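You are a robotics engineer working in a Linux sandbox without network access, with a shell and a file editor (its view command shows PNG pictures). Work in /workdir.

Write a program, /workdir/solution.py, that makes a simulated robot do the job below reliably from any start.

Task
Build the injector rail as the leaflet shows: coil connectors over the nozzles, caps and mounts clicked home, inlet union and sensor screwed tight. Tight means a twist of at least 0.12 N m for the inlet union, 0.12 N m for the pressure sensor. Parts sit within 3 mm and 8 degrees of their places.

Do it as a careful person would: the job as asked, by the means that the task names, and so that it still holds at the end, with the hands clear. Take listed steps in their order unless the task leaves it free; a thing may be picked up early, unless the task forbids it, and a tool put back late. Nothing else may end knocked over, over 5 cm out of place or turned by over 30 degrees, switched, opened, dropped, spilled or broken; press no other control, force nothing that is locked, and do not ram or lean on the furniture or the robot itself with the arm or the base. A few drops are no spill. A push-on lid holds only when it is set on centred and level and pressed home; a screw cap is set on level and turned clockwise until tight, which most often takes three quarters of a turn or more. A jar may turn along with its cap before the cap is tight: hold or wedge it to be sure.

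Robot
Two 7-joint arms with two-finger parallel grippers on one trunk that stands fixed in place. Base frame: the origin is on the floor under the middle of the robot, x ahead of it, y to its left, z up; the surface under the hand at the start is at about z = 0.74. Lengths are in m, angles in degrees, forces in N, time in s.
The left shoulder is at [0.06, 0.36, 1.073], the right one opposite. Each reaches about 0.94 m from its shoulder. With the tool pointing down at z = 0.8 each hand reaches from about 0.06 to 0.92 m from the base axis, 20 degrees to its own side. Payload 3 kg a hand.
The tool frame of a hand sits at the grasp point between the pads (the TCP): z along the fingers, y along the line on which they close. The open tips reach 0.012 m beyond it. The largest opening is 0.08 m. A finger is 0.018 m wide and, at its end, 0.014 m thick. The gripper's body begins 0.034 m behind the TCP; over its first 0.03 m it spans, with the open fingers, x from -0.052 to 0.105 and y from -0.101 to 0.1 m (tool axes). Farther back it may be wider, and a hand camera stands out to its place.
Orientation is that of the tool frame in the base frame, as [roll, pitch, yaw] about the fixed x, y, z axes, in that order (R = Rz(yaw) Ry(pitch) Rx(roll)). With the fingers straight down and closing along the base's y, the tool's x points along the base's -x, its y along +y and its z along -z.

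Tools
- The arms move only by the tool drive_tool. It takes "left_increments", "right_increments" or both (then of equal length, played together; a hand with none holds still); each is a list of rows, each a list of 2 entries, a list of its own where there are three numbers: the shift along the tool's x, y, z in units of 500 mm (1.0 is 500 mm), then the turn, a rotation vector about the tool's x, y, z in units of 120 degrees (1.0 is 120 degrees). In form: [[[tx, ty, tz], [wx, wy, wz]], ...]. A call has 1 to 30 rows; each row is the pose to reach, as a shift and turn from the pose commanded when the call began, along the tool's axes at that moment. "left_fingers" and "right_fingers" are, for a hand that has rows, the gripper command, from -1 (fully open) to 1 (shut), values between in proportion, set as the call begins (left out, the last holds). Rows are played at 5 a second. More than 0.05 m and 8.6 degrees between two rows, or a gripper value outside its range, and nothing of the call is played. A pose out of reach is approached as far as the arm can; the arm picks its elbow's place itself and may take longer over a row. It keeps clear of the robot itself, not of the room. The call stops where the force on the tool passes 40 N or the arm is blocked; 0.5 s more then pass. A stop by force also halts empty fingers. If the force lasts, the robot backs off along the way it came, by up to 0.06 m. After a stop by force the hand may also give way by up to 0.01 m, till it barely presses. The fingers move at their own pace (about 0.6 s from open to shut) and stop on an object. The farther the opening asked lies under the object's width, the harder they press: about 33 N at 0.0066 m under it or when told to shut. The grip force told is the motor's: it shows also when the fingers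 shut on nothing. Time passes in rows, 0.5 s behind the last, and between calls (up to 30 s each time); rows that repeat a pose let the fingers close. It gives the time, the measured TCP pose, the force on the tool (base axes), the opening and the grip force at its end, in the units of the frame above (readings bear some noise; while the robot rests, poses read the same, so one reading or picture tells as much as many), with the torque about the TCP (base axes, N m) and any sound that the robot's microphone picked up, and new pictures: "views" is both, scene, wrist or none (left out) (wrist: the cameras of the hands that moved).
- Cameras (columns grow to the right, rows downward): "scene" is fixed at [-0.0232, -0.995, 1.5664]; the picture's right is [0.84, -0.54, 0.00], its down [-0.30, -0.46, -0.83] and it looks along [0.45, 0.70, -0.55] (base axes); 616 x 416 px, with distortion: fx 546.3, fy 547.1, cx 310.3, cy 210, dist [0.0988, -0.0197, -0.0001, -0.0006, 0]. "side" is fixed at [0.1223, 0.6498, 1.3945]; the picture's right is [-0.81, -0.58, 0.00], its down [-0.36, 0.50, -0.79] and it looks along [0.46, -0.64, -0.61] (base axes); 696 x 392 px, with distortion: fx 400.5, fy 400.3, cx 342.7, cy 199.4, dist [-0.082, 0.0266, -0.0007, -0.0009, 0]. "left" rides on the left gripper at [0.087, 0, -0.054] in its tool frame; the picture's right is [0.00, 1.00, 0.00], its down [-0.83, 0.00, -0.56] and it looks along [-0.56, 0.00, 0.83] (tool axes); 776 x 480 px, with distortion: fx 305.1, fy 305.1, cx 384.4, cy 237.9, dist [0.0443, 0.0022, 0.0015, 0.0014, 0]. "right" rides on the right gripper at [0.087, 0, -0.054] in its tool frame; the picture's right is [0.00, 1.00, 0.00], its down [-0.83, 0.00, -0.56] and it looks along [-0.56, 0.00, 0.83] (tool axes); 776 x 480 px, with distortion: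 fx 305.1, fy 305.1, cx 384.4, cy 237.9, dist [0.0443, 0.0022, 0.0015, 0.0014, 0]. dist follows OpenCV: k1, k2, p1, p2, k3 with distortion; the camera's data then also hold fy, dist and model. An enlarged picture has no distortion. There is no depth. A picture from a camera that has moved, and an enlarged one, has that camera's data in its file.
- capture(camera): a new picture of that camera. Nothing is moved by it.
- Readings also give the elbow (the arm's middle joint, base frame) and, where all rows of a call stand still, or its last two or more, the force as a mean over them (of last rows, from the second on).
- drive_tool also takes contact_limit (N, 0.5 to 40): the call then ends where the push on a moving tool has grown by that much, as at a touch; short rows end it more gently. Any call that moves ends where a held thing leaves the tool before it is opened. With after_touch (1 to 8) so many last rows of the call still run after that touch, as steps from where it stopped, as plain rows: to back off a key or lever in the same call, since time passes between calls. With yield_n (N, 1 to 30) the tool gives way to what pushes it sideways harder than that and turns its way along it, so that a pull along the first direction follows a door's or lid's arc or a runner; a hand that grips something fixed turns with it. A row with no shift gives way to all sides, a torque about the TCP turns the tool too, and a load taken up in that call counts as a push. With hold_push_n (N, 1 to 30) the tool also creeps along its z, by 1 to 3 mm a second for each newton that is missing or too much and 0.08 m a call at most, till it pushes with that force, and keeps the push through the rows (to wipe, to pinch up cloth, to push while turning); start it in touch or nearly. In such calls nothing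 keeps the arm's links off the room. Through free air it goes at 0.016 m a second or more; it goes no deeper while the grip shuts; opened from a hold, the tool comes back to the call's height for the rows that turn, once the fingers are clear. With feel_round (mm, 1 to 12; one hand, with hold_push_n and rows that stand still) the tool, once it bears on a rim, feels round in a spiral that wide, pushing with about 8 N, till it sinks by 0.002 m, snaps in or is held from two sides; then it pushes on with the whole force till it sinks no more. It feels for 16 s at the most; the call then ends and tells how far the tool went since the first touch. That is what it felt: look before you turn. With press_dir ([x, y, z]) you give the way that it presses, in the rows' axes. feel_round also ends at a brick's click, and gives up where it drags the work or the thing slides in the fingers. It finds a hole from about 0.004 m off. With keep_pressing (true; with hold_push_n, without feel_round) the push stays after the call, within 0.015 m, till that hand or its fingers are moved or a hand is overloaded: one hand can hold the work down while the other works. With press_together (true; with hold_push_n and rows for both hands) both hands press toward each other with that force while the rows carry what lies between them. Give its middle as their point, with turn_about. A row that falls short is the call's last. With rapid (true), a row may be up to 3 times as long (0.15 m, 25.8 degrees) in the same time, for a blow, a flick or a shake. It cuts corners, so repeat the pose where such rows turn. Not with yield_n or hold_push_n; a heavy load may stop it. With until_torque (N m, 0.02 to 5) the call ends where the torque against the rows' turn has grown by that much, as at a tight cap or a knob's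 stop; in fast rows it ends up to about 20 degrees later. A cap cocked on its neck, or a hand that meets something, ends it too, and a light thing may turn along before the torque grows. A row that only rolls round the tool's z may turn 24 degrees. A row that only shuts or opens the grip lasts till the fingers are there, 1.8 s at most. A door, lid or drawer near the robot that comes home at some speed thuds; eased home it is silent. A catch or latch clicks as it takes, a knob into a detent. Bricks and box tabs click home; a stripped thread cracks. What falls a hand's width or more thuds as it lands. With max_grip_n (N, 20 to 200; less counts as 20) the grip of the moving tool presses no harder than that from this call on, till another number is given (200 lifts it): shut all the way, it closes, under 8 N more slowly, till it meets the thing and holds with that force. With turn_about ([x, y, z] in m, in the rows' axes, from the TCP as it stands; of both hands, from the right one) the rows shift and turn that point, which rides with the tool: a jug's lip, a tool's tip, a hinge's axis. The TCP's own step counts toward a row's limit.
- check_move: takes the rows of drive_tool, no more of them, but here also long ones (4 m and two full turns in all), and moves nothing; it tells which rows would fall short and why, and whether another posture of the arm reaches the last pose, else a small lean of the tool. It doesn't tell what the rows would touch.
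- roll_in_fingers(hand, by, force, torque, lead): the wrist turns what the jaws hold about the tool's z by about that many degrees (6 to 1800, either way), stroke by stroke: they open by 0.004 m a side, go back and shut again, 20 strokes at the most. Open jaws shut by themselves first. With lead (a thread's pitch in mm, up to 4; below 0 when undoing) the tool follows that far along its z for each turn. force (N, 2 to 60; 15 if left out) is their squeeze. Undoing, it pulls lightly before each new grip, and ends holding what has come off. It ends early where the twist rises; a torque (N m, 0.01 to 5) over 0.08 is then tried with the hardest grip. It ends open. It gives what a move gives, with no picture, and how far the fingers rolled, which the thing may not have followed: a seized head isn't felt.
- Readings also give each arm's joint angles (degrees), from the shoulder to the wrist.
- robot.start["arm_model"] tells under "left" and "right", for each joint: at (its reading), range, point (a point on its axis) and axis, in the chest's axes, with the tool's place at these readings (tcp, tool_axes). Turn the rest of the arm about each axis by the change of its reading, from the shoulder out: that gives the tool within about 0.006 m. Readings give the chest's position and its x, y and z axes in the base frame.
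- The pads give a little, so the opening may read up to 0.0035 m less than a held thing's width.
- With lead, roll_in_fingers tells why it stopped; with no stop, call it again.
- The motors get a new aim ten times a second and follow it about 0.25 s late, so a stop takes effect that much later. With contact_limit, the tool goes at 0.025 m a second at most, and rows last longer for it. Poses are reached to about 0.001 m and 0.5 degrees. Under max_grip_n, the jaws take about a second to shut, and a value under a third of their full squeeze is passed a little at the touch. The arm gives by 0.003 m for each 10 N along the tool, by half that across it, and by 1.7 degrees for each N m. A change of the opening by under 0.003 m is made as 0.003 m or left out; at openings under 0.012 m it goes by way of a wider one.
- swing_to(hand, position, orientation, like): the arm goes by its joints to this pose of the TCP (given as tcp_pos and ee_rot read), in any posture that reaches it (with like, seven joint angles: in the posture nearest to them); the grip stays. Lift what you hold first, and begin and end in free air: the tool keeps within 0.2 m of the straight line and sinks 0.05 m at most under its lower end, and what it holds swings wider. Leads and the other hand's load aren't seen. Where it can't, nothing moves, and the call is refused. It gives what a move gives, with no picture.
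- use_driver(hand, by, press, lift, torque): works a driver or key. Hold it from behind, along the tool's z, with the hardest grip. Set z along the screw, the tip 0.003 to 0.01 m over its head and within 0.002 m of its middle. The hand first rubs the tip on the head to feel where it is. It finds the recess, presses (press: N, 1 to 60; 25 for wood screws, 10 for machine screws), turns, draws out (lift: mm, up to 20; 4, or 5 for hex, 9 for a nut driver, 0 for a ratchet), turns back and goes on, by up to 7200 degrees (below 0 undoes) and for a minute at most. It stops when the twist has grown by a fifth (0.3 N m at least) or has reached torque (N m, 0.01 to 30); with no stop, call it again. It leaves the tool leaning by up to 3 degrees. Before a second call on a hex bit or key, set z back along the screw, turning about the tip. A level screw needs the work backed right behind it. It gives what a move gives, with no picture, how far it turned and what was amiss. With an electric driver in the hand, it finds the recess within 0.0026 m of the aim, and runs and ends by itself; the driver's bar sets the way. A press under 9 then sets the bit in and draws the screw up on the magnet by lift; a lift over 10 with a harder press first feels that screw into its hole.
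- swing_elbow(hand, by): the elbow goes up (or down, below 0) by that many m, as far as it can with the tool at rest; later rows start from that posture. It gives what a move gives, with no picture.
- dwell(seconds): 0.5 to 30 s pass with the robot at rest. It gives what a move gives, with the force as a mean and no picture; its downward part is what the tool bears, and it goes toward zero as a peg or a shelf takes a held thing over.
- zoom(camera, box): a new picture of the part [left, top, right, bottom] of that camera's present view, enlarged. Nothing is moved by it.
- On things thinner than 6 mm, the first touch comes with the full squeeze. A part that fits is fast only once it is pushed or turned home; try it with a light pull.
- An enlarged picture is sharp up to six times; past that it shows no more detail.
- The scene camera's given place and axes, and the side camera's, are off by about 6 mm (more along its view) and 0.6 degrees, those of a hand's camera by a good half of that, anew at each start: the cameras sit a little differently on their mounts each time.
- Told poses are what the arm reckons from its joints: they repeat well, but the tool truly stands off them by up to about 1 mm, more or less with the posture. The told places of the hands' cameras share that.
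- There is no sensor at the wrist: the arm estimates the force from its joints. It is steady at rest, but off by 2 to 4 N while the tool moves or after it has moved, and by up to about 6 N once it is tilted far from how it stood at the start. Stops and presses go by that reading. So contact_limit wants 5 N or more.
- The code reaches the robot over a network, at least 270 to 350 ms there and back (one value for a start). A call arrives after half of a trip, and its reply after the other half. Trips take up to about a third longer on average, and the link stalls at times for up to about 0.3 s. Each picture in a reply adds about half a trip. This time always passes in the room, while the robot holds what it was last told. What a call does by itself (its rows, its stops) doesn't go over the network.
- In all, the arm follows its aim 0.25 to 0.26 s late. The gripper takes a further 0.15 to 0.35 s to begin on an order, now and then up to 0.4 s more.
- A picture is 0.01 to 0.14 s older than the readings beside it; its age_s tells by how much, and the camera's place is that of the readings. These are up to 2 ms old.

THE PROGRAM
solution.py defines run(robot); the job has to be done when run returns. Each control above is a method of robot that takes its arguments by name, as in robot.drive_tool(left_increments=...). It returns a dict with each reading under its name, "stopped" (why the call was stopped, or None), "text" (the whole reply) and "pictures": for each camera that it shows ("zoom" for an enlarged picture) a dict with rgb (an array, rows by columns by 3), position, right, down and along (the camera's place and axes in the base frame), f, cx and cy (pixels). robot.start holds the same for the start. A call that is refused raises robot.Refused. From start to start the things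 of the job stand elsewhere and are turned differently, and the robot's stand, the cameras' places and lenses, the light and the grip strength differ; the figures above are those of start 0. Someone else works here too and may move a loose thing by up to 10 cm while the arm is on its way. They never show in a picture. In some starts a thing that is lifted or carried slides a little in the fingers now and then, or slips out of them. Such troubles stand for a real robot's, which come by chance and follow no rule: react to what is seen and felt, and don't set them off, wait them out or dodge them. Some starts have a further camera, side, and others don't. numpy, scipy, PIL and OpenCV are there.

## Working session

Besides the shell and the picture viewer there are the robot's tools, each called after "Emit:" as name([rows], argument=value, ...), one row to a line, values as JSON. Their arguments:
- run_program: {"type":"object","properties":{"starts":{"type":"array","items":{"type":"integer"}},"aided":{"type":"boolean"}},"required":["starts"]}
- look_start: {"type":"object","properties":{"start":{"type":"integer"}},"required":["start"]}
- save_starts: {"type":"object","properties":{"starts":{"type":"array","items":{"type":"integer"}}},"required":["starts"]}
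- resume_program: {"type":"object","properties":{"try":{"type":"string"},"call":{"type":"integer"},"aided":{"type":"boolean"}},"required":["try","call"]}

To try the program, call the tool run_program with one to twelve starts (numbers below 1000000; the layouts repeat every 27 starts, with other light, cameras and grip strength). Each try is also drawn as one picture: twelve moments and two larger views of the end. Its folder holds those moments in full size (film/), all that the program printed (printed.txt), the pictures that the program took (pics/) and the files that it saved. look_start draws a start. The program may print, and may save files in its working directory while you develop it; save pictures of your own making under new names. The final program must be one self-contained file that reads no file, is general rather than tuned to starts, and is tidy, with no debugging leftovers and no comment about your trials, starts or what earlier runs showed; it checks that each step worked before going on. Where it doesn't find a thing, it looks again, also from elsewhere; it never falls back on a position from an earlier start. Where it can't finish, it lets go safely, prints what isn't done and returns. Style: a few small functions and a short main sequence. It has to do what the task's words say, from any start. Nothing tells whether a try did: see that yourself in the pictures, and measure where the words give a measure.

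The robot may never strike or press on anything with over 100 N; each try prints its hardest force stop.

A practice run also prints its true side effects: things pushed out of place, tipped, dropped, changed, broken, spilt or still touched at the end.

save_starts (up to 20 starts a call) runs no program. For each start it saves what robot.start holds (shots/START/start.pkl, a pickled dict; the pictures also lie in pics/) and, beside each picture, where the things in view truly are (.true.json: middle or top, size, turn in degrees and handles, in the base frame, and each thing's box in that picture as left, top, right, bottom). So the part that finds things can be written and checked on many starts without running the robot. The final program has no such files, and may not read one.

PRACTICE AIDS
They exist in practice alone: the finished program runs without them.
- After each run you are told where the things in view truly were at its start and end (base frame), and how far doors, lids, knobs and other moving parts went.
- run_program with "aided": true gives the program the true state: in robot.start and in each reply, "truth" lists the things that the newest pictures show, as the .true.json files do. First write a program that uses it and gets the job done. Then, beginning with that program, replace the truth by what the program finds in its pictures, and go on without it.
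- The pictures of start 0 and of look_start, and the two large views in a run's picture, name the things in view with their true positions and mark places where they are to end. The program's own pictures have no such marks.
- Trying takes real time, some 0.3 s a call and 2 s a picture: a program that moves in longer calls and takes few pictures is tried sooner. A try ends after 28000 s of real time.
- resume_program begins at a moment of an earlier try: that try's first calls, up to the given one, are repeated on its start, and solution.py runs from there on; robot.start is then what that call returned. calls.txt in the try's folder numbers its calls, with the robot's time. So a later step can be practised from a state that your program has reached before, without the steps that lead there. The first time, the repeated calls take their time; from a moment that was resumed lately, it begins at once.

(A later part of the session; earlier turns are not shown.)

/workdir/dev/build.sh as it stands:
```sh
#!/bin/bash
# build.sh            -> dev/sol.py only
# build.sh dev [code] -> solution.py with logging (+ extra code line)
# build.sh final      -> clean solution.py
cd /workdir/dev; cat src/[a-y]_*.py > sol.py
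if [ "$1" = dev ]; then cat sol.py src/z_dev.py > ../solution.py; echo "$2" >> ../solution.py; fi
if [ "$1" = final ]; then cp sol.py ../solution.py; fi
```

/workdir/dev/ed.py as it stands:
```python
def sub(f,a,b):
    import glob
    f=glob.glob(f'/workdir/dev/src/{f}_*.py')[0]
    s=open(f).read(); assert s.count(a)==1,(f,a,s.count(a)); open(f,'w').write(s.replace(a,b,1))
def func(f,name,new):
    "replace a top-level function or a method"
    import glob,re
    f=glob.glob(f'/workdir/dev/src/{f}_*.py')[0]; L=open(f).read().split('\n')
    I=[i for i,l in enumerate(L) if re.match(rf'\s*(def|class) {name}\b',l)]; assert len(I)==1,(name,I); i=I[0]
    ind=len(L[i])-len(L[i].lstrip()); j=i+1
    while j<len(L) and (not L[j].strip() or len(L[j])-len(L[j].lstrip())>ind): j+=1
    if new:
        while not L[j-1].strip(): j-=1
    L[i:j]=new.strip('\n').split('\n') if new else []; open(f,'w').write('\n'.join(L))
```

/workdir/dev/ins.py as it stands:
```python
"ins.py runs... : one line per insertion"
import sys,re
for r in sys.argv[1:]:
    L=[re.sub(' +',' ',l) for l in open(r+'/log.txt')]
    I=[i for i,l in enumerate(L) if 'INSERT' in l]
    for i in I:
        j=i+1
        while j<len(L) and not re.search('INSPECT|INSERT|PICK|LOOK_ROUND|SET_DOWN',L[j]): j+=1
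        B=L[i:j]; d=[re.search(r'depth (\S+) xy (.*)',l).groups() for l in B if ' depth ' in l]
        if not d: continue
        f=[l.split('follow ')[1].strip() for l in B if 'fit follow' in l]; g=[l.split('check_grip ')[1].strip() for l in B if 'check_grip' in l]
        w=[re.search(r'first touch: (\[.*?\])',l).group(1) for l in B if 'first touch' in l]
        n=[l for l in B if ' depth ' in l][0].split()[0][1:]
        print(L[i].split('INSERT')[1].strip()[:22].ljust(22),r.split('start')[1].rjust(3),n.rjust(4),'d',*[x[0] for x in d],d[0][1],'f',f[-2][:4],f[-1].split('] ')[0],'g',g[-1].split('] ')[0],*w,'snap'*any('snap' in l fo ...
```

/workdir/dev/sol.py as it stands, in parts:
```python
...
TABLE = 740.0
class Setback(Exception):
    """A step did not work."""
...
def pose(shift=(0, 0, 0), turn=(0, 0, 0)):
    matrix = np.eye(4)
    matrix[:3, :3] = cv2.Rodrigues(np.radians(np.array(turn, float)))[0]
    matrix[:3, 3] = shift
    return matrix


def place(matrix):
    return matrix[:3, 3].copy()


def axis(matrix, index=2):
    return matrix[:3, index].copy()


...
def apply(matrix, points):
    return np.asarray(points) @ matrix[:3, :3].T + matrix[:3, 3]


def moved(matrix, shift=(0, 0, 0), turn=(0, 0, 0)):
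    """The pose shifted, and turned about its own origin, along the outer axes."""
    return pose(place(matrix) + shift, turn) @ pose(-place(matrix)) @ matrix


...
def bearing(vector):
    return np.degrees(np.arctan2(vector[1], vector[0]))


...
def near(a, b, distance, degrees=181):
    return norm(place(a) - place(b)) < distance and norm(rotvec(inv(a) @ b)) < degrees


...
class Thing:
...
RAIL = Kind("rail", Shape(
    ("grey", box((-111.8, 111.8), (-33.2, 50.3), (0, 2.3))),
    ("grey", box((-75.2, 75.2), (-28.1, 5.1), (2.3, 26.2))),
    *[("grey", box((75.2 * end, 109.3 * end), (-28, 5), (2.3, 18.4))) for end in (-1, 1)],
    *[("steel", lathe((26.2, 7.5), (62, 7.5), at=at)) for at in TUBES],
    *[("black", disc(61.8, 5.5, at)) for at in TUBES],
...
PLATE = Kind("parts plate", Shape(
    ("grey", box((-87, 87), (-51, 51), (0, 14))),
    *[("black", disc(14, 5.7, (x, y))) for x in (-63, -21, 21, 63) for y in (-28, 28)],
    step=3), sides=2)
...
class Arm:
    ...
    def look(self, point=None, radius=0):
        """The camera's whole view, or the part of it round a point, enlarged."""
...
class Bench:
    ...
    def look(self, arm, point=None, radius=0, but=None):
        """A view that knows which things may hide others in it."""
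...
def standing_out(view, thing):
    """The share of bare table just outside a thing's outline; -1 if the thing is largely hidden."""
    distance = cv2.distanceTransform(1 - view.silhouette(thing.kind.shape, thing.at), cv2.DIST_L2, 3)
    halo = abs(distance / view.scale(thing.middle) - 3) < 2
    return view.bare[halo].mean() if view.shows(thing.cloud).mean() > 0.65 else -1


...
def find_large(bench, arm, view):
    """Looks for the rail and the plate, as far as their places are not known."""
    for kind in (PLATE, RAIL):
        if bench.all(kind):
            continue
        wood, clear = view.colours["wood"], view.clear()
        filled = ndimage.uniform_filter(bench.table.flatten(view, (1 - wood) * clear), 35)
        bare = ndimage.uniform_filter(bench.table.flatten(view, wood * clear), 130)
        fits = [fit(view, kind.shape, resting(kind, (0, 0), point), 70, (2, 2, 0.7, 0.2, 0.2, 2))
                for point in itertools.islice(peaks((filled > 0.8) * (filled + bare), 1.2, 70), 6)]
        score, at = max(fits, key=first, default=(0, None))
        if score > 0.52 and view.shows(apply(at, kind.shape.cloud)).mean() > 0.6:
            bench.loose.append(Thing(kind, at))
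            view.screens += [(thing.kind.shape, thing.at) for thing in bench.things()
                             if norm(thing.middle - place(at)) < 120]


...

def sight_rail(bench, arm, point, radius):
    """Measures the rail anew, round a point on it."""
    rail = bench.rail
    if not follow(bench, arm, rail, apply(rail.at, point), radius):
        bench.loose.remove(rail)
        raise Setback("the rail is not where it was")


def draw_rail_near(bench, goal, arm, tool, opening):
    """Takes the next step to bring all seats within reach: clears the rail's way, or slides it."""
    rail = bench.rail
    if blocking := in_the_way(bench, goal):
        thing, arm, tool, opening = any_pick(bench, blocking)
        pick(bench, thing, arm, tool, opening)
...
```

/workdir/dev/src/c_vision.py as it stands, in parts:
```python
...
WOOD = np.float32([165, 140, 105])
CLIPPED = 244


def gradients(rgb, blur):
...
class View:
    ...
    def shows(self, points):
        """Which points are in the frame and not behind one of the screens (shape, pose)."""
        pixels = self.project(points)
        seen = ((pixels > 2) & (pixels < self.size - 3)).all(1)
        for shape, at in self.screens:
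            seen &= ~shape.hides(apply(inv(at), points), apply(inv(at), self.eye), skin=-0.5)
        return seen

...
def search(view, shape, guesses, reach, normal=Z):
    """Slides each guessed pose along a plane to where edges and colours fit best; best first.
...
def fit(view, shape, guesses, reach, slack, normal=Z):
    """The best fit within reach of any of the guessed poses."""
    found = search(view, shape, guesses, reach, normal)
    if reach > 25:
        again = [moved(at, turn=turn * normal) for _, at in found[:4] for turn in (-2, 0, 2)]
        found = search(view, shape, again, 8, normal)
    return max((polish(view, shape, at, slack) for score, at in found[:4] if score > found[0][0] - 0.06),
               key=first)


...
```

```bash
cd /workdir/dev; for i in $(seq 56); do pgrep -f tlarge.py >/dev/null || break; sleep 10; done; ps aux | grep tlarge | head -3 | cut -c1-100; cat tlarge.txt | cut -c1-1100 | head -50
```

```text
agent     6587  0.0  0.0   4320  2684 ?        S    09:57   0:00 grep tlarge
parts plate true [(0.72, 0.66), (0.72, -1.0), (0.73, 0.98), (0.74, 0.97), (0.74, 0.92), (0.75, 0.7), (0.75, 0.74), (0.75, -1.0), (0.75, 0.44), (0.75, 0.71), (0.75, 0.75), (0.75, 0.91), (0.75, 0.87), (0.76, 0.64), (0.76, 0.93), (0.76, 0.6), (0.76, 0.76), (0.76, 0.84), (0.77, 0.71), (0.77, 0.94), (0.77, 0.53), (0.77, -1.0), (0.78, 0.78), (0.78, 0.74), (0.78, 0.72), (0.78, 0.64), (0.79, 0.73), (0.79, 0.69), (0.8, 0.74), (0.8, 0.71), (0.8, 0.49), (0.8, 0.98), (0.8, 0.8), (0.8, 0.51), (0.8, 0.62), (0.81, 0.8), (0.81, 0.73), (0.82, 0.56), (0.82, 0.74), (0.83, -1.0), (0.83, 0.73), (0.83, 0.43), (0.84, 0.56), (0.85, 0.57), (0.85, -1.0)]
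   0.51 0.0 1/v0007 [963.  67.]
   0.51 0.0 1/v0014 [996. -52.]
   0.47 0.0 1/v0014 [ 981. -267.]
   0.48 0.24 1/v0014 [909. 108.]
   0.46 0.24 1/v0014 [920. 156.]
   0.47 0.24 1/v0025 [943. 244.]
   0.47 0.15 1/v0025 [982. 258.]
   0.47 0.25 1/v0025 [886.  -8.]
   0.49 0.24 1/v0025 [895.  31.]
   0.48 0.42 1/v0027 [991. 287.]
   0.47 0.33 1/v0027 [997. 287.]
   0.47 0.23 1/v0027 [ 926. -261.]
   0.49 0.31 1/v0029 [992. 279.]
   0.5 0.12 1/v0029 [1041.  237.]
   0.5 0.0 1/v0029 [988. 149.]
   0.5 0.32 1/v0031 [943. 246.]
   0.47 0.18 1/v0031 [893.  24.]
   0.51 0.01 1/v0038 [935.  -7.]
   0.52 0.27 1/v0043 [888.  16.]
   0.48 0.29 1/v0043 [943. 265.]
   0.49 0.29 1/v0043 [ 919. -388.]
   0.5 0.43 1/v0049 [884.   4.]
   0.48 0.44 1/v0049 [ 919. -260.]
   0.49 0.5 10/v0016 [868. -57.]
   0.51 0.47 10/v0016 [840. 175.]
   0.47 0.39 10/v0016 [ 868. -208.]
   0.5 0.36 10/v0016 [ 867. -184.]
   0.49 0.36 10/v0026 [819. 426.]
   0.45 0.21 10/v0026 [870.  58.]
   0.49 0.01 10/v0026 [863. 471.]
   0.5 0.01 10/v0026 [890. 478.]
   0.5 0.1 10/v0032 [866. 355.]
   0.5 0.12 10/v0032 [877. 229.]
   0.55 0.27 10/v0032 [ 870. -189.]
   0.51 0.24 10/v0036 [855. 449.]
   0.5 0.02 10/v0036 [847. 414.]
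   0.5 0.16 10/v0036 [822. 415.]
   0.49 0.3 10/v0040 [820. 409.]
   0.48 0.39 10/v0040 [819. 424.]
   0.49 0.3 10/v0040 [833. 255.]
   0.48 0.12 10/v0040 [956. 438.]
   0.51 0.28 10/v0040 [836. 210.]
   0.49 0.14 10/v0048 [ 908. -100.]
   0.49 0.42 10/v0069 [840. 178.]
   0.46 0.4 10/v0069 [868. -63.]
   0.47 0.43 10/v0076 [ 869. -301.]
   0.47 0.38 10/v0076 [869. -72.]
   0.47 0.27 10/v0076 [ 868. -216.]
   0.52 0.0 11/v0007 [945.  20.]
```

```bash
cd /workdir/dev; awk '/^rail true/{exit} /^   /' tlarge.txt | sort -rn | head -6; grep "^rail true" tlarge.txt | cut -c1-400; awk 'f&&/^   /; /^rail true/{f=1}' tlarge.txt | sort -rn | head -8
```

```text
   0.56 0.24 12/v0033 [975. 398.]
   0.56 -1 12/v0028 [ 982. -250.]
   0.55 0.32 12/v0015 [945. 154.]
   0.55 0.27 10/v0032 [ 870. -189.]
   0.55 0.22 12/v0030 [1020.  432.]
   0.55 0.19 15/v0029 [902. 267.]
rail true [(0.49, 0.57), (0.5, 0.74), (0.5, 0.72), (0.51, -1.0), (0.52, 0.56), (0.55, -1.0), (0.56, 0.81), (0.57, 0.86), (0.57, 0.89), (0.57, 0.71), (0.58, 0.82), (0.58, 0.74), (0.58, 0.65), (0.58, 0.9), (0.59, 0.86), (0.59, 0.68), (0.6, 0.87), (0.6, 0.73), (0.6, 0.9), (0.6, 0.96), (0.61, 0.74), (0.61, 0.6), (0.62, 0.89), (0.62, 0.76), (0.63, 0.82), (0.64, 0.87), (0.64, 0.61), (0.64, 0.97), (0.64,
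   0.57 0.84 15/v0020 [ 616. -112.]
   0.54 0.84 15/v0043 [ 615. -111.]
   0.54 0.82 8/v0041 [592. 147.]
   0.53 0.16 12/v0015 [945. 190.]
   0.52 0.2 6/v0017 [940. 217.]
   0.52 -1 11/v0030 [528. -59.]
   0.51 0.85 12/v0007 [521. -67.]
   0.51 0.3 12/v0026 [946. 200.]
```

```bash
cd /workdir/dev; cat > t2.py <<'E'
from ed import *
sub('c','''    if reach > 25:
        again = [moved(at, turn=turn * normal) for _, at in found[:4] for turn in (-2, 0, 2)]
        found = search(view, shape, again, 8, normal)
''','''    for closer in (45, 8):
        if reach > closer + 15:
            again = [moved(at, turn=turn * normal) for _, at in found[:4] for turn in (-2, 0, 2)]
            found = search(view, shape, again, closer, normal)
''')
sub('e','''        if score > 0.52 and view.shows(apply(at, kind.shape.cloud)).mean() > 0.6:''',
'''        if score > least and standing_out(view, Thing(kind, at)) > 0.4:''')
sub('e','''    for kind in (PLATE, RAIL):
        if bench''','''    for kind, least in (PLATE, 0.64), (RAIL, 0.52):
        if bench''')
func('e','follow','')
func('g','sight_rail','''
def sight_rail(bench, arm, point, radius):
    """Measures the rail anew, round a point on it."""
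    rail = bench.rail
    view = bench.look(arm, apply(rail.at, point), radius, but=rail)
    guesses = [pose(place(rail.at) * (1, 1, 0) + TABLE * Z, (bearing(axis(rail.at, 0)) + turn) * Z)
               for turn in (0, -3, 3, -6, 6)]
    score, rail.at = fit(view, RAIL.shape, guesses, 45 if radius > 70 else 12, FLAT)
    if score < 0.45:
        bench.loose.remove(rail)
    if not near(bench.rail.at, guesses[0], 15):
        raise Setback("the rail has moved")
''')
sub('e','70, (2, 2, 0.7, 0.2, 0.2, 2))','70, FLAT)')
sub('c','CLIPPED = 244\n','CLIPPED = 244\nFLAT = (2, 2, 0.7, 0.2, 0.2, 2)    # the slack of a large thing that lies flat on the table\n')
E
python t2.py; sed -i 's/follow/sight_rail/g' ins.py; grep -n follow src/*.py; ./build.sh dev
```

```text
src/c_vision.py:27:    """The tint of the table's wood near each pixel, followed gradually into glare and shade."""
```

Emit:
run_program(starts=[313,314,315,316,317,318,319,320,321,322,323,14])

```text
start 313: the program ran to its end; ended at 1151 s after 418 calls; force stops 0; side effects: none; picture: runs/026_start313/film.png
truly, at the start (base frame, m): rail body middle [0.661, 0.04, 0.771], turned -90.0 degrees; plunger middle [0.571, -0.001, 0.757], turned 120.0 degrees; injector coil middle [0.567, 0.163, 0.754], turned 20.0 degrees; plunger middle [0.503, 0.067, 0.757], turned -150.0 degrees; injector coil middle [0.622, 0.369, 0.754], turned 75.0 degrees; plunger middle [0.747, 0.154, 0.757], turned 106.0 degrees; injector coil middle [0.509, 0.123, 0.754], turned -16.0 degrees; plunger middle [0.735, -0.046, 0.757], turned -174.0 degrees; injector coil middle [0.523, 0.433, 0.754], turned 99.0 degrees; rubber mount middle [0.524, -0.044, 0.75], turned 72.0 degrees; rubber mount middle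 [0.719, -0.164, 0.75], turned -142.0 degrees; inlet union middle [0.486, -0.168, 0.749], turned -81.0 degrees; pressure sensor middle [0.753, -0.277, 0.751], turned 95.0 degrees; coil cap middle [0.559, 0.039, 0.748], turned -144.0 degrees; coil cap middle [0.64, 0.436, 0.748], turned 27.0 degrees; coil cap middle [0.804, 0.344, 0.748], turned 43.0 degrees
truly, at the end (base frame, m): rail body middle [0.664, 0.042, 0.771], turned -92.0 degrees; plunger middle [0.652, 0.025, 0.79], turned 101.0 degrees; injector coil middle [0.646, -0.009, 0.781], turned -92.0 degrees; plunger middle [0.655, 0.094, 0.79], turned -167.0 degrees; injector coil middle [0.648, 0.06, 0.781], turned -92.0 degrees; plunger middle [0.653, 0.059, 0.79], turned 104.0 degrees; injector coil middle [0.649, 0.094, 0.781], turned -92.0 degrees; plunger middle [0.651, -0.009, 0.79], turned -137.0 degrees; injector coil middle [0.647, 0.025, 0.781], turned -92.0 degrees; rubber mount middle [0.698, -0.021, 0.763], turned -2.0 degrees; rubber mount middle [0.702, 0.103, 0.763], turned -1.0 degrees; inlet union middle [0.656, 0.138, 0.781], turned -43.0 degrees; pressure sensor middle [0.65, -0.054, 0.781], turned 38.0 degrees; coil cap middle [0.652, 0.025, 0.803], turned 138.0 degrees; coil cap middle [0.653, 0.059, 0.803], turned 23.0 degrees; coil cap middle [0.651, -0.009, 0.803], turned 28.0 degrees
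[417] The rail is built.
[418] END real 1826 cpu 192

start 314: the program ran to its end; ended at 1419 s after 499 calls; force stops 0; side effects: none; picture: runs/026_start314/film.png
truly, at the start (base frame, m): rail body middle [0.512, -0.101, 0.771], turned 122.0 degrees; plunger middle [0.712, -0.335, 0.757], turned -146.0 degrees; injector coil middle [0.697, -0.178, 0.754], turned 41.0 degrees; plunger middle [0.69, -0.487, 0.757], turned -119.0 degrees; injector coil middle [0.679, 0.17, 0.754], turned -135.0 degrees; plunger middle [0.478, -0.378, 0.757], turned -150.0 degrees; injector coil middle [0.625, 0.295, 0.754], turned 29.0 degrees; plunger middle [0.724, -0.307, 0.757], turned 23.0 degrees; injector coil middle [0.741, 0.013, 0.754], turned -89.0 degrees; rubber mount middle [0.663, -0.354, 0.75], turned -97.0 degrees; rubber mount middle [0.775, -0.325, 0.75], turned 120.0 degrees; inlet union middle [0.499, -0.471, 0.749], turned -97.0 degrees; pressure sensor middle [0.674, -0.091, 0.751], turned -87.0 degrees; coil cap middle [0.492, 0.198, 0.748], turned 23.0 degrees; coil cap middle [0.412, 0.242, 0.748], turned 142.0 degrees; coil cap middle [0.67, 0.1, 0.748], turned 78.0 degrees
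truly, at the end (base frame, m): rail body middle [0.512, -0.102, 0.771], turned 118.0 degrees; plunger middle [0.53, -0.112, 0.79], turned -146.0 degrees; injector coil middle [0.551, -0.14, 0.781], turned 117.0 degrees; injector coil middle [0.52, -0.079, 0.781], turned 117.0 degrees; plunger middle [0.498, -0.051, 0.79], turned -169.0 degrees; injector coil middle [0.535, -0.11, 0.781], turned 116.0 degrees; plunger middle [0.514, -0.082, 0.79], turned 51.0 degrees; injector coil middle [0.503, -0.048, 0.781], turned 118.0 degrees; rubber mount middle [0.509, -0.173, 0.763], turned 62.0 degrees; rubber mount middle [0.451, -0.064, 0.763], turned 83.0 degrees; inlet union middle [0.567, -0.181, 0.781], turned -130.0 degrees; pressure sensor middle [0.477, -0.012, 0.781], turned 171.0 degrees; coil cap middle [0.53, -0.112, 0.803], turned -30.0 degrees; coil cap middle [0.514, -0.082, 0.803], turned 144.0 degrees; coil cap middle [0.546, -0.142, 0.803], turned 79.0 degrees; coil cap middle [0.498, -0.052, 0.803], turned -75.0 degrees
[100] Setback: the right hand did not get hold of the rubber mount.
[120] Setback: the left hand did not get hold of the rubber mount.
[186] Setback: the inlet union slipped out of the left hand.
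[498] The rail is built.
[499] END real 2179 cpu 243

start 315: the program ran to its end; ended at 1380 s after 532 calls; force stops 0; side effects: none; picture: runs/026_start315/film.png
truly, at the start (base frame, m): rail body middle [0.678, -0.062, 0.771], turned -173.0 degrees; plunger middle [0.7, -0.462, 0.757], turned -88.0 degrees; injector coil middle [0.654, 0.06, 0.754], turned -164.0 degrees; plunger middle [0.508, -0.312, 0.757], turned 149.0 degrees; injector coil middle [0.582, 0.092, 0.754], turned 81.0 degrees; plunger middle [0.647, -0.168, 0.757], turned 104.0 degrees; injector coil middle [0.679, 0.199, 0.754], turned 144.0 degrees; plunger middle [0.521, -0.2, 0.757], turned 31.0 degrees; injector coil middle [0.565, 0.348, 0.754], turned 143.0 degrees; rubber mount middle [0.763, -0.167, 0.75], turned -172.0 degrees; rubber mount middle [0.804, -0.233, 0.75], turned -77.0 degrees; inlet union middle [0.782, -0.313, 0.749], turned -27.0 degrees; pressure sensor middle [0.442, -0.232, 0.751], turned 156.0 degrees; coil cap middle [0.572, 0.248, 0.748], turned -40.0 degrees; coil cap middle [0.761, 0.087, 0.748], turned 104.0 degrees; coil cap middle [0.71, 0.265, 0.748], turned -172.0 degrees
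truly, at the end (base frame, m): rail body middle [0.676, -0.064, 0.771], turned -175.0 degrees; plunger middle [0.658, -0.054, 0.79], turned -71.0 degrees; injector coil middle [0.624, -0.051, 0.781], turned -175.0 degrees; plunger middle [0.624, -0.057, 0.79], turned 154.0 degrees; injector coil middle [0.658, -0.048, 0.781], turned -175.0 degrees; plunger middle [0.692, -0.051, 0.79], turned 64.0 degrees; injector coil middle [0.692, -0.045, 0.781], turned -176.0 degrees; plunger middle [0.726, -0.048, 0.79], turned 36.0 degrees; injector coil middle [0.726, -0.042, 0.781], turned -176.0 degrees; rubber mount middle [0.741, -0.094, 0.763], turned 83.0 degrees; rubber mount middle [0.618, -0.105, 0.763], turned -120.0 degrees; inlet union middle [0.771, -0.044, 0.781], turned 76.0 degrees; pressure sensor middle [0.58, -0.061, 0.781], turned -17.0 degrees; coil cap middle [0.692, -0.051, 0.803], turned -31.0 degrees; coil cap middle [0.625, -0.057, 0.803], turned 111.0 degrees; coil cap middle [0.658, -0.054, 0.803], turned -168.0 degrees
[115] Setback: the rubber mount slipped out of the left hand.
[251] Setback: the pressure sensor slipped out of the right hand.
[531] The rail is built.
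[532] END real 2083 cpu 241

start 316: the program ran to its end; ended at 1483 s after 592 calls; force stops 0; side effects: none; picture: runs/026_start316/film.png
truly, at the start (base frame, m): rail body middle [0.48, 0.081, 0.771], turned 62.0 degrees; plunger middle [0.749, -0.093, 0.757], turned -128.0 degrees; injector coil middle [0.647, 0.264, 0.754], turned -144.0 degrees; plunger middle [0.631, 0.046, 0.757], turned 123.0 degrees; injector coil middle [0.665, 0.117, 0.754], turned 147.0 degrees; plunger middle [0.671, -0.049, 0.757], turned 20.0 degrees; injector coil middle [0.563, 0.284, 0.754], turned 8.0 degrees; plunger middle [0.601, 0.047, 0.757], turned 152.0 degrees; injector coil middle [0.571, 0.353, 0.754], turned 68.0 degrees; rubber mount middle [0.694, -0.299, 0.75], turned 82.0 degrees; rubber mount middle [0.428, -0.118, 0.75], turned 65.0 degrees; inlet union middle [0.437, -0.339, 0.749], turned 67.0 degrees; pressure sensor middle [0.424, -0.23, 0.751], turned 76.0 degrees; coil cap middle [0.764, -0.036, 0.748], turned -68.0 degrees; coil cap middle [0.643, 0.472, 0.748], turned 134.0 degrees; coil cap middle [0.705, 0.183, 0.748], turned 84.0 degrees
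truly, at the end (base frame, m): rail body middle [0.481, 0.085, 0.771], turned 59.0 degrees; plunger middle [0.517, 0.122, 0.79], turned -70.0 degrees; injector coil middle [0.469, 0.032, 0.781], turned 59.0 degrees; plunger middle [0.482, 0.064, 0.79], turned 75.0 degrees; injector coil middle [0.487, 0.061, 0.781], turned 59.0 degrees; plunger middle [0.499, 0.093, 0.79], turned 20.0 degrees; injector coil middle [0.523, 0.119, 0.781], turned 59.0 degrees; plunger middle [0.464, 0.035, 0.79], turned 136.0 degrees; injector coil middle [0.504, 0.091, 0.781], turned 59.0 degrees; rubber mount middle [0.419, 0.05, 0.763], turned -32.0 degrees; rubber mount middle [0.482, 0.156, 0.763], turned -61.0 degrees; inlet union middle [0.441, -0.004, 0.781], turned -70.0 degrees; pressure sensor middle [0.54, 0.161, 0.781], turned 23.0 degrees; coil cap middle [0.517, 0.122, 0.803], turned -20.0 degrees; coil cap middle [0.464, 0.035, 0.803], turned 57.0 degrees; coil cap middle [0.482, 0.064, 0.803], turned -19.0 degrees
[356] Setback: the coil slipped out of the left hand.
[390] Setback: the coil slipped out of the left hand.
[449] Setback: the left hand met something beside the coil: stopped in row 4 (left hand): the force on the tool changed by as much as was asked; the commanded pose now lies on the row's line, as far along as the tool got.
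[591] The rail is built.
[592] END real 2274 cpu 297

start 317: the program ran to its end; ended at 1254 s after 452 calls; force stops 0; side effects: none; picture: runs/026_start317/film.png
truly, at the start (base frame, m): rail body middle [0.743, 0.065, 0.771], turned -89.0 degrees; plunger middle [0.441, -0.116, 0.757], turned 86.0 degrees; injector coil middle [0.866, 0.025, 0.754], turned 166.0 degrees; plunger middle [0.501, 0.045, 0.757], turned 91.0 degrees; injector coil middle [0.557, 0.513, 0.754], turned 63.0 degrees; plunger middle [0.554, -0.036, 0.757], turned 133.0 degrees; injector coil middle [0.516, 0.096, 0.754], turned -132.0 degrees; plunger middle [0.824, -0.367, 0.757], turned 22.0 degrees; injector coil middle [0.538, 0.162, 0.754], turned -101.0 degrees; rubber mount middle [0.632, -0.067, 0.75], turned -12.0 degrees; rubber mount middle [0.795, -0.283, 0.75], turned -150.0 degrees; inlet union middle [0.578, 0.018, 0.749], turned 23.0 degrees; pressure sensor middle [0.771, -0.141, 0.751], turned 68.0 degrees; coil cap middle [0.833, 0.358, 0.748], turned 80.0 degrees; coil cap middle [0.589, 0.244, 0.748], turned 162.0 degrees; coil cap middle [0.596, 0.371, 0.748], turned -18.0 degrees
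truly, at the end (base frame, m): rail body middle [0.737, 0.063, 0.771], turned -101.0 degrees; plunger middle [0.722, 0.048, 0.79], turned 101.0 degrees; injector coil middle [0.71, 0.015, 0.781], turned -101.0 degrees; plunger middle [0.736, 0.115, 0.79], turned 79.0 degrees; injector coil middle [0.717, 0.049, 0.781], turned -101.0 degrees; plunger middle [0.729, 0.082, 0.79], turned 136.0 degrees; injector coil middle [0.724, 0.083, 0.781], turned -101.0 degrees; plunger middle [0.716, 0.014, 0.79], turned 53.0 degrees; injector coil middle [0.731, 0.116, 0.781], turned -102.0 degrees; rubber mount middle [0.76, -0.005, 0.763], turned -26.0 degrees; rubber mount middle [0.784, 0.116, 0.763], turned -12.0 degrees; inlet union middle [0.745, 0.159, 0.781], turned -49.0 degrees; pressure sensor middle [0.707, -0.029, 0.781], turned 42.0 degrees; coil cap middle [0.716, 0.015, 0.803], turned 72.0 degrees; coil cap middle [0.736, 0.115, 0.803], turned 163.0 degrees; coil cap middle [0.729, 0.081, 0.803], turned -13.0 degrees
[451] The rail is built.
[452] END real 1983 cpu 186

start 318: the program ran to its end; ended at 1154 s after 437 calls; force stops 3, the hardest at 53 N; side effects: none; picture: runs/026_start318/film.png
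truly, at the start (base frame, m): rail body middle [0.459, 0.021, 0.771], turned -175.0 degrees; plunger middle [0.681, 0.169, 0.757], turned 31.0 degrees; injector coil middle [0.612, 0.355, 0.754], turned -109.0 degrees; plunger middle [0.725, 0.024, 0.757], turned 63.0 degrees; injector coil middle [0.643, 0.067, 0.754], turned 63.0 degrees; plunger middle [0.364, -0.181, 0.757], turned 149.0 degrees; injector coil middle [0.435, 0.284, 0.754], turned -58.0 degrees; plunger middle [0.385, -0.126, 0.757], turned 141.0 degrees; injector coil middle [0.589, 0.18, 0.754], turned 87.0 degrees; rubber mount middle [0.477, -0.093, 0.75], turned -151.0 degrees; rubber mount middle [0.616, -0.333, 0.75], turned 22.0 degrees; inlet union middle [0.646, -0.008, 0.749], turned -129.0 degrees; pressure sensor middle [0.539, -0.352, 0.751], turned -93.0 degrees; coil cap middle [0.495, 0.372, 0.748], turned -12.0 degrees; coil cap middle [0.608, 0.258, 0.748], turned -115.0 degrees; coil cap middle [0.708, 0.307, 0.748], turned 164.0 degrees
truly, at the end (base frame, m): rail body middle [0.462, 0.023, 0.771], turned -176.0 degrees; plunger middle [0.513, 0.037, 0.79], turned 23.0 degrees; injector coil middle [0.444, 0.039, 0.781], turned -177.0 degrees; plunger middle [0.479, 0.035, 0.79], turned 66.0 degrees; injector coil middle [0.479, 0.041, 0.781], turned -177.0 degrees; plunger middle [0.41, 0.031, 0.79], turned 153.0 degrees; injector coil middle [0.41, 0.036, 0.781], turned -177.0 degrees; plunger middle [0.445, 0.033, 0.79], turned 160.0 degrees; injector coil middle [0.513, 0.043, 0.781], turned -177.0 degrees; rubber mount middle [0.403, -0.017, 0.763], turned -168.0 degrees; rubber mount middle [0.527, -0.009, 0.763], turned -85.0 degrees; inlet union middle [0.557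, 0.04, 0.781], turned -90.0 degrees; pressure sensor middle [0.366, 0.028, 0.781], turned -17.0 degrees; coil cap middle [0.445, 0.033, 0.803], turned -80.0 degrees; coil cap middle [0.513, 0.038, 0.803], turned -174.0 degrees; coil cap middle [0.479, 0.035, 0.803], turned 139.0 degrees
[71] Setback: the right hand did not get hold of the rubber mount.
[204] Setback: the plunger slipped out of the left hand.
[436] The rail is built.
[437] END real 1882 cpu 205

start 319: the program ran to its end; ended at 613 s after 188 calls; force stops 0; side effects: none; picture: runs/026_start319/film.png
truly, at the start (base frame, m): rail body middle [0.638, -0.104, 0.771], turned 95.0 degrees; plunger middle [0.487, -0.003, 0.757], turned 64.0 degrees; injector coil middle [0.627, 0.149, 0.754], turned -21.0 degrees; plunger middle [0.579, -0.495, 0.757], turned 107.0 degrees; injector coil middle [0.659, 0.338, 0.754], turned 107.0 degrees; plunger middle [0.468, -0.255, 0.757], turned -43.0 degrees; injector coil middle [0.519, 0.127, 0.754], turned -94.0 degrees; plunger middle [0.422, -0.163, 0.757], turned 57.0 degrees; injector coil middle [0.601, 0.283, 0.754], turned -65.0 degrees; rubber mount middle [0.436, -0.307, 0.75], turned -57.0 degrees; rubber mount middle [0.394, -0.403, 0.75], turned 139.0 degrees; inlet union middle [0.51, -0.166, 0.749], turned -164.0 degrees; pressure sensor middle [0.747, -0.042, 0.751], turned -105.0 degrees; coil cap middle [0.538, 0.028, 0.748], turned -99.0 degrees; coil cap middle [0.717, 0.145, 0.748], turned -107.0 degrees; coil cap middle [0.706, 0.093, 0.748], turned 8.0 degrees
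truly, at the end (base frame, m): rail body middle [0.683, -0.109, 0.771], turned 66.0 degrees; plunger middle [0.487, -0.003, 0.757], turned 64.0 degrees; injector coil middle [0.627, 0.149, 0.754], turned -21.0 degrees; plunger middle [0.579, -0.495, 0.757], turned 107.0 degrees; injector coil middle [0.659, 0.338, 0.754], turned 107.0 degrees; plunger middle [0.468, -0.255, 0.757], turned -43.0 degrees; injector coil middle [0.519, 0.127, 0.754], turned -94.0 degrees; plunger middle [0.422, -0.163, 0.757], turned 57.0 degrees; injector coil middle [0.601, 0.283, 0.754], turned -65.0 degrees; rubber mount middle [0.626, -0.152, 0.763], turned 174.0 degrees; rubber mount middle [0.675, -0.038, 0.763], turned -40.0 degrees; inlet union middle [0.655, -0.202, 0.781], turned 20.0 degrees; pressure sensor middle [0.912, -0.111, 0.751], turned -22.0 degrees; coil cap middle [0.538, 0.028, 0.748], turned -99.0 degrees; coil cap middle [0.717, 0.145, 0.748], turned -107.0 degrees; coil cap middle [0.706, 0.093, 0.748], turned 8.0 degrees
[173] Setback: the rail is not where it was.
[177] Setback: the next part cannot be picked up.
[178] Setback: the next part cannot be picked up.
[179] Setback: the next part cannot be picked up.
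[180] Setback: the next part cannot be picked up.
[181] Setback: the next part cannot be picked up.
[182] Setback: the next part cannot be picked up.
[183] Setback: the next part cannot be picked up.
[184] Setback: the next part cannot be picked up.
[185] Setback: the next part cannot be picked up.
[186] Setback: the next part cannot be picked up.
[187] Setback: the next part cannot be picked up.
[187] Stopped: the pressure sensor could not be fitted. Not done: pressure sensor, plunger, plunger, plunger, plunger, coil, coil, coil, coil, cap, cap, cap, cap
[188] END real 1156 cpu 218

start 320: the program ran to its end; ended at 1348 s after 470 calls; force stops 0; side effects: none; picture: runs/026_start320/film.png
truly, at the start (base frame, m): rail body middle [0.626, 0.143, 0.771], turned 93.0 degrees; plunger middle [0.724, -0.184, 0.757], turned 11.0 degrees; injector coil middle [0.521, 0.342, 0.754], turned -78.0 degrees; plunger middle [0.752, -0.096, 0.757], turned -21.0 degrees; injector coil middle [0.662, 0.466, 0.754], turned -9.0 degrees; plunger middle [0.821, 0.193, 0.757], turned 149.0 degrees; injector coil middle [0.503, 0.232, 0.754], turned -14.0 degrees; plunger middle [0.572, -0.273, 0.757], turned -70.0 degrees; injector coil middle [0.768, 0.497, 0.754], turned -5.0 degrees; rubber mount middle [0.457, -0.098, 0.75], turned 34.0 degrees; rubber mount middle [0.484, 0.137, 0.75], turned 76.0 degrees; inlet union middle [0.504, 0.006, 0.749], turned 145.0 degrees; pressure sensor middle [0.704, -0.252, 0.751], turned 75.0 degrees; coil cap middle [0.638, 0.684, 0.748], turned -130.0 degrees; coil cap middle [0.674, 0.579, 0.748], turned 14.0 degrees; coil cap middle [0.647, 0.38, 0.748], turned -29.0 degrees
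truly, at the end (base frame, m): rail body middle [0.625, 0.144, 0.771], turned 92.0 degrees; plunger middle [0.637, 0.162, 0.79], turned 57.0 degrees; injector coil middle [0.643, 0.127, 0.781], turned 91.0 degrees; plunger middle [0.636, 0.196, 0.79], turned -9.0 degrees; injector coil middle [0.644, 0.093, 0.781], turned 91.0 degrees; plunger middle [0.637, 0.127, 0.79], turned 131.0 degrees; injector coil middle [0.642, 0.196, 0.781], turned 91.0 degrees; plunger middle [0.638, 0.093, 0.79], turned -39.0 degrees; injector coil middle [0.643, 0.162, 0.781], turned 91.0 degrees; rubber mount middle [0.588, 0.205, 0.763], turned -15.0 degrees; rubber mount middle [0.591, 0.081, 0.763], turned 17.0 degrees; inlet union middle [0.639, 0.049, 0.781], turned -82.0 degrees; pressure sensor middle [0.634, 0.241, 0.781], turned 55.0 degrees; coil cap middle [0.635, 0.196, 0.803], turned -143.0 degrees; coil cap middle [0.636, 0.162, 0.803], turned 2.0 degrees; coil cap middle [0.638, 0.094, 0.803], turned -27.0 degrees
[262] Setback: the plunger cannot be put in as it is held.
[295] Setback: the coil slipped out of the left hand.
[469] The rail is built.
[470] END real 2069 cpu 196

start 321: the program ran to its end; ended at 1259 s after 456 calls; force stops 0; side effects: none; picture: runs/026_start321/film.png
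truly, at the start (base frame, m): rail body middle [0.66, 0.003, 0.771], turned 179.0 degrees; plunger middle [0.665, 0.147, 0.757], turned -112.0 degrees; injector coil middle [0.585, 0.402, 0.754], turned -131.0 degrees; plunger middle [0.502, 0.163, 0.757], turned -42.0 degrees; injector coil middle [0.615, 0.241, 0.754], turned 51.0 degrees; plunger middle [0.653, -0.148, 0.757], turned 176.0 degrees; injector coil middle [0.694, 0.387, 0.754], turned 82.0 degrees; plunger middle [0.523, -0.302, 0.757], turned -170.0 degrees; injector coil middle [0.552, 0.218, 0.754], turned -105.0 degrees; rubber mount middle [0.343, -0.048, 0.75], turned 151.0 degrees; rubber mount middle [0.592, 0.09, 0.75], turned -145.0 degrees; inlet union middle [0.557, 0.16, 0.749], turned 146.0 degrees; pressure sensor middle [0.759, -0.093, 0.751], turned -56.0 degrees; coil cap middle [0.737, 0.319, 0.748], turned -97.0 degrees; coil cap middle [0.448, 0.557, 0.748], turned -55.0 degrees; coil cap middle [0.48, 0.351, 0.748], turned 134.0 degrees
truly, at the end (base frame, m): rail body middle [0.617, -0.001, 0.771], turned -158.0 degrees; plunger middle [0.597, 0.003, 0.79], turned -107.0 degrees; injector coil middle [0.627, 0.021, 0.781], turned -159.0 degrees; plunger middle [0.565, -0.01, 0.79], turned -36.0 degrees; injector coil middle [0.595, 0.008, 0.781], turned -158.0 degrees; plunger middle [0.629, 0.015, 0.79], turned -180.0 degrees; injector coil middle [0.658, 0.034, 0.781], turned -158.0 degrees; plunger middle [0.66, 0.029, 0.79], turned -165.0 degrees; injector coil middle [0.564, -0.005, 0.781], turned -158.0 degrees; rubber mount middle [0.688, -0.011, 0.763], turned 113.0 degrees; rubber mount middle [0.574, -0.058, 0.763], turned -100.0 degrees; inlet union middle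 [0.702, 0.046, 0.781], turned -75.0 degrees; pressure sensor middle [0.524, -0.027, 0.781], turned 153.0 degrees; coil cap middle [0.597, 0.003, 0.803], turned -78.0 degrees; coil cap middle [0.629, 0.016, 0.803], turned -138.0 degrees; coil cap middle [0.66, 0.029, 0.803], turned 126.0 degrees
[350] Setback: the left hand met something beside the coil: stopped in row 20 (left hand): the force on the tool changed by as much as was asked; the commanded pose now lies on the row's line, as far along as the tool got.
[455] The rail is built.
[456] END real 1958 cpu 199

start 322: the program ran to its end; ended at 1172 s after 449 calls; force stops 0; side effects: none; picture: runs/026_start322/film.png
truly, at the start (base frame, m): rail body middle [0.571, 0.053, 0.771], turned 14.0 degrees; plunger middle [0.448, -0.163, 0.757], turned 54.0 degrees; injector coil middle [0.427, 0.175, 0.754], turned 113.0 degrees; plunger middle [0.495, -0.268, 0.757], turned 138.0 degrees; injector coil middle [0.554, 0.376, 0.754], turned -176.0 degrees; plunger middle [0.518, -0.055, 0.757], turned 143.0 degrees; injector coil middle [0.446, 0.335, 0.754], turned -149.0 degrees; plunger middle [0.419, -0.06, 0.757], turned -69.0 degrees; injector coil middle [0.507, 0.49, 0.754], turned -145.0 degrees; rubber mount middle [0.428, -0.334, 0.75], turned 36.0 degrees; rubber mount middle [0.754, -0.193, 0.75], turned -51.0 degrees; inlet union middle [0.643, -0.249, 0.749], turned 1.0 degrees; pressure sensor middle [0.367, -0.138, 0.751], turned -22.0 degrees; coil cap middle [0.616, 0.404, 0.748], turned 6.0 degrees; coil cap middle [0.549, 0.314, 0.748], turned 33.0 degrees; coil cap middle [0.498, 0.185, 0.748], turned 160.0 degrees
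truly, at the end (base frame, m): rail body middle [0.571, 0.051, 0.771], turned 14.0 degrees; plunger middle [0.591, 0.044, 0.79], turned 52.0 degrees; injector coil middle [0.559, 0.03, 0.781], turned 14.0 degrees; plunger middle [0.558, 0.036, 0.79], turned 156.0 degrees; injector coil middle [0.592, 0.038, 0.781], turned 14.0 degrees; plunger middle [0.524, 0.029, 0.79], turned 173.0 degrees; injector coil middle [0.625, 0.047, 0.781], turned 13.0 degrees; plunger middle [0.624, 0.052, 0.79], turned -68.0 degrees; injector coil middle [0.526, 0.023, 0.781], turned 14.0 degrees; rubber mount middle [0.503, 0.071, 0.763], turned 124.0 degrees; rubber mount middle [0.623, 0.101, 0.763], turned -172.0 degrees; inlet union middle [0.481, 0.018, 0.781], turned 87.0 degrees; pressure sensor middle [0.667, 0.063, 0.781], turned 7.0 degrees; coil cap middle [0.525, 0.028, 0.803], turned 4.0 degrees; coil cap middle [0.558, 0.036, 0.803], turned 48.0 degrees; coil cap middle [0.624, 0.052, 0.803], turned -172.0 degrees
[110] Setback: the right hand did not get hold of the rubber mount.
[448] The rail is built.
[449] END real 1774 cpu 192

start 323: the program ran to its end; ended at 1714 s after 659 calls; force stops 0; side effects: none; picture: runs/026_start323/film.png
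truly, at the start (base frame, m): rail body middle [0.562, 0.027, 0.771], turned -179.0 degrees; plunger middle [0.697, 0.188, 0.757], turned -30.0 degrees; injector coil middle [0.564, 0.365, 0.754], turned -80.0 degrees; plunger middle [0.698, 0.231, 0.757], turned 8.0 degrees; injector coil middle [0.629, 0.342, 0.754], turned 5.0 degrees; plunger middle [0.668, 0.124, 0.757], turned -144.0 degrees; injector coil middle [0.74, 0.411, 0.754], turned 28.0 degrees; plunger middle [0.608, -0.346, 0.757], turned 18.0 degrees; injector coil middle [0.597, 0.244, 0.754], turned -46.0 degrees; rubber mount middle [0.484, -0.08, 0.75], turned -176.0 degrees; rubber mount middle [0.539, -0.089, 0.75], turned -62.0 degrees; inlet union middle [0.794, 0.042, 0.749], turned -103.0 degrees; pressure sensor middle [0.766, -0.068, 0.751], turned 67.0 degrees; coil cap middle [0.659, 0.198, 0.748], turned 44.0 degrees; coil cap middle [0.546, 0.127, 0.748], turned -98.0 degrees; coil cap middle [0.6, 0.463, 0.748], turned -153.0 degrees
truly, at the end (base frame, m): rail body middle [0.559, 0.031, 0.771], turned -177.0 degrees; plunger middle [0.575, 0.043, 0.79], turned -29.0 degrees; injector coil middle [0.576, 0.049, 0.781], turned -178.0 degrees; plunger middle [0.61, 0.044, 0.79], turned 10.0 degrees; injector coil middle [0.609, 0.05, 0.781], turned -178.0 degrees; plunger middle [0.541, 0.041, 0.79], turned -126.0 degrees; injector coil middle [0.507, 0.046, 0.781], turned -178.0 degrees; plunger middle [0.507, 0.04, 0.79], turned 100.0 degrees; injector coil middle [0.541, 0.047, 0.781], turned -178.0 degrees; rubber mount middle [0.622, -0.002, 0.763], turned -160.0 degrees; rubber mount middle [0.498, -0.007, 0.763], turned -102.0 degrees; inlet union middle [0.654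, 0.046, 0.781], turned 93.0 degrees; pressure sensor middle [0.462, 0.038, 0.781], turned -3.0 degrees; coil cap middle [0.575, 0.043, 0.803], turned 43.0 degrees; coil cap middle [0.541, 0.041, 0.803], turned -63.0 degrees; coil cap middle [0.609, 0.044, 0.803], turned -146.0 degrees
[89] Setback: the right hand did not get hold of the rubber mount.
[174] Setback: the inlet union slipped out of the right hand.
[185] Setback: the inlet union slipped out of the right hand.
[405] Setback: the coil slipped out of the left hand.
[476] Setback: the cap slipped out of the left hand.
[520] Setback: the cap did not go into its seat.
[533] Setback: the cap did not go into its seat.
[548] Setback: the cap did not go into its seat.
[559] Setback: the cap did not go into its seat.
[574] Setback: the cap did not go into its seat.
[592] Setback: the cap did not go into its seat.
[603] Setback: the cap did not go into its seat.
[614] Setback: the cap did not go into its seat.
[625] Setback: the cap did not go into its seat.
[637] Setback: the cap did not go into its seat.
[651] Setback: the cap did not go into its seat.
[651] Stopped: the cap could not be fitted. Not done: cap
[659] END real 2923 cpu 305

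start 14: the program ran to its end; ended at 1275 s after 496 calls; force stops 0; side effects: none; picture: runs/026_start14/film.png
truly, at the start (base frame, m): rail body middle [0.724, 0.01, 0.771], turned -94.0 degrees; plunger middle [0.821, -0.042, 0.757], turned -122.0 degrees; injector coil middle [0.601, 0.275, 0.754], turned -13.0 degrees; plunger middle [0.593, -0.091, 0.757], turned 16.0 degrees; injector coil middle [0.845, 0.179, 0.754], turned -38.0 degrees; plunger middle [0.467, -0.17, 0.757], turned -18.0 degrees; injector coil middle [0.593, 0.417, 0.754], turned 161.0 degrees; plunger middle [0.871, -0.234, 0.757], turned 0.0 degrees; injector coil middle [0.649, 0.336, 0.754], turned -157.0 degrees; rubber mount middle [0.628, -0.408, 0.75], turned 159.0 degrees; rubber mount middle [0.59, -0.218, 0.75], turned 85.0 degrees; inlet union middle [0.566, 0.08, 0.749], turned 89.0 degrees; pressure sensor middle [0.573, -0.001, 0.751], turned -135.0 degrees; coil cap middle [0.802, 0.325, 0.748], turned 105.0 degrees; coil cap middle [0.697, 0.174, 0.748], turned 165.0 degrees; coil cap middle [0.503, 0.085, 0.748], turned 12.0 degrees
truly, at the end (base frame, m): rail body middle [0.726, 0.011, 0.771], turned -96.0 degrees; plunger middle [0.713, -0.005, 0.79], turned -114.0 degrees; injector coil middle [0.714, 0.064, 0.781], turned -96.0 degrees; plunger middle [0.72, 0.063, 0.79], turned -5.0 degrees; injector coil middle [0.705, -0.038, 0.781], turned -96.0 degrees; plunger middle [0.716, 0.029, 0.79], turned 8.0 degrees; injector coil middle [0.711, 0.03, 0.781], turned -96.0 degrees; plunger middle [0.71, -0.039, 0.79], turned 10.0 degrees; injector coil middle [0.708, -0.004, 0.781], turned -96.0 degrees; rubber mount middle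 [0.768, 0.069, 0.763], turned -19.0 degrees; rubber mount middle [0.755, -0.054, 0.763], turned -24.0 degrees; inlet union middle [0.724, 0.108, 0.781], turned -40.0 degrees; pressure sensor middle [0.705, -0.083, 0.781], turned 151.0 degrees; coil cap middle [0.713, -0.005, 0.803], turned 98.0 degrees; coil cap middle [0.72, 0.063, 0.803], turned 174.0 degrees; coil cap middle [0.716, 0.029, 0.803], turned 11.0 degrees
[495] The rail is built.
[496] END real 2090 cpu 249
```

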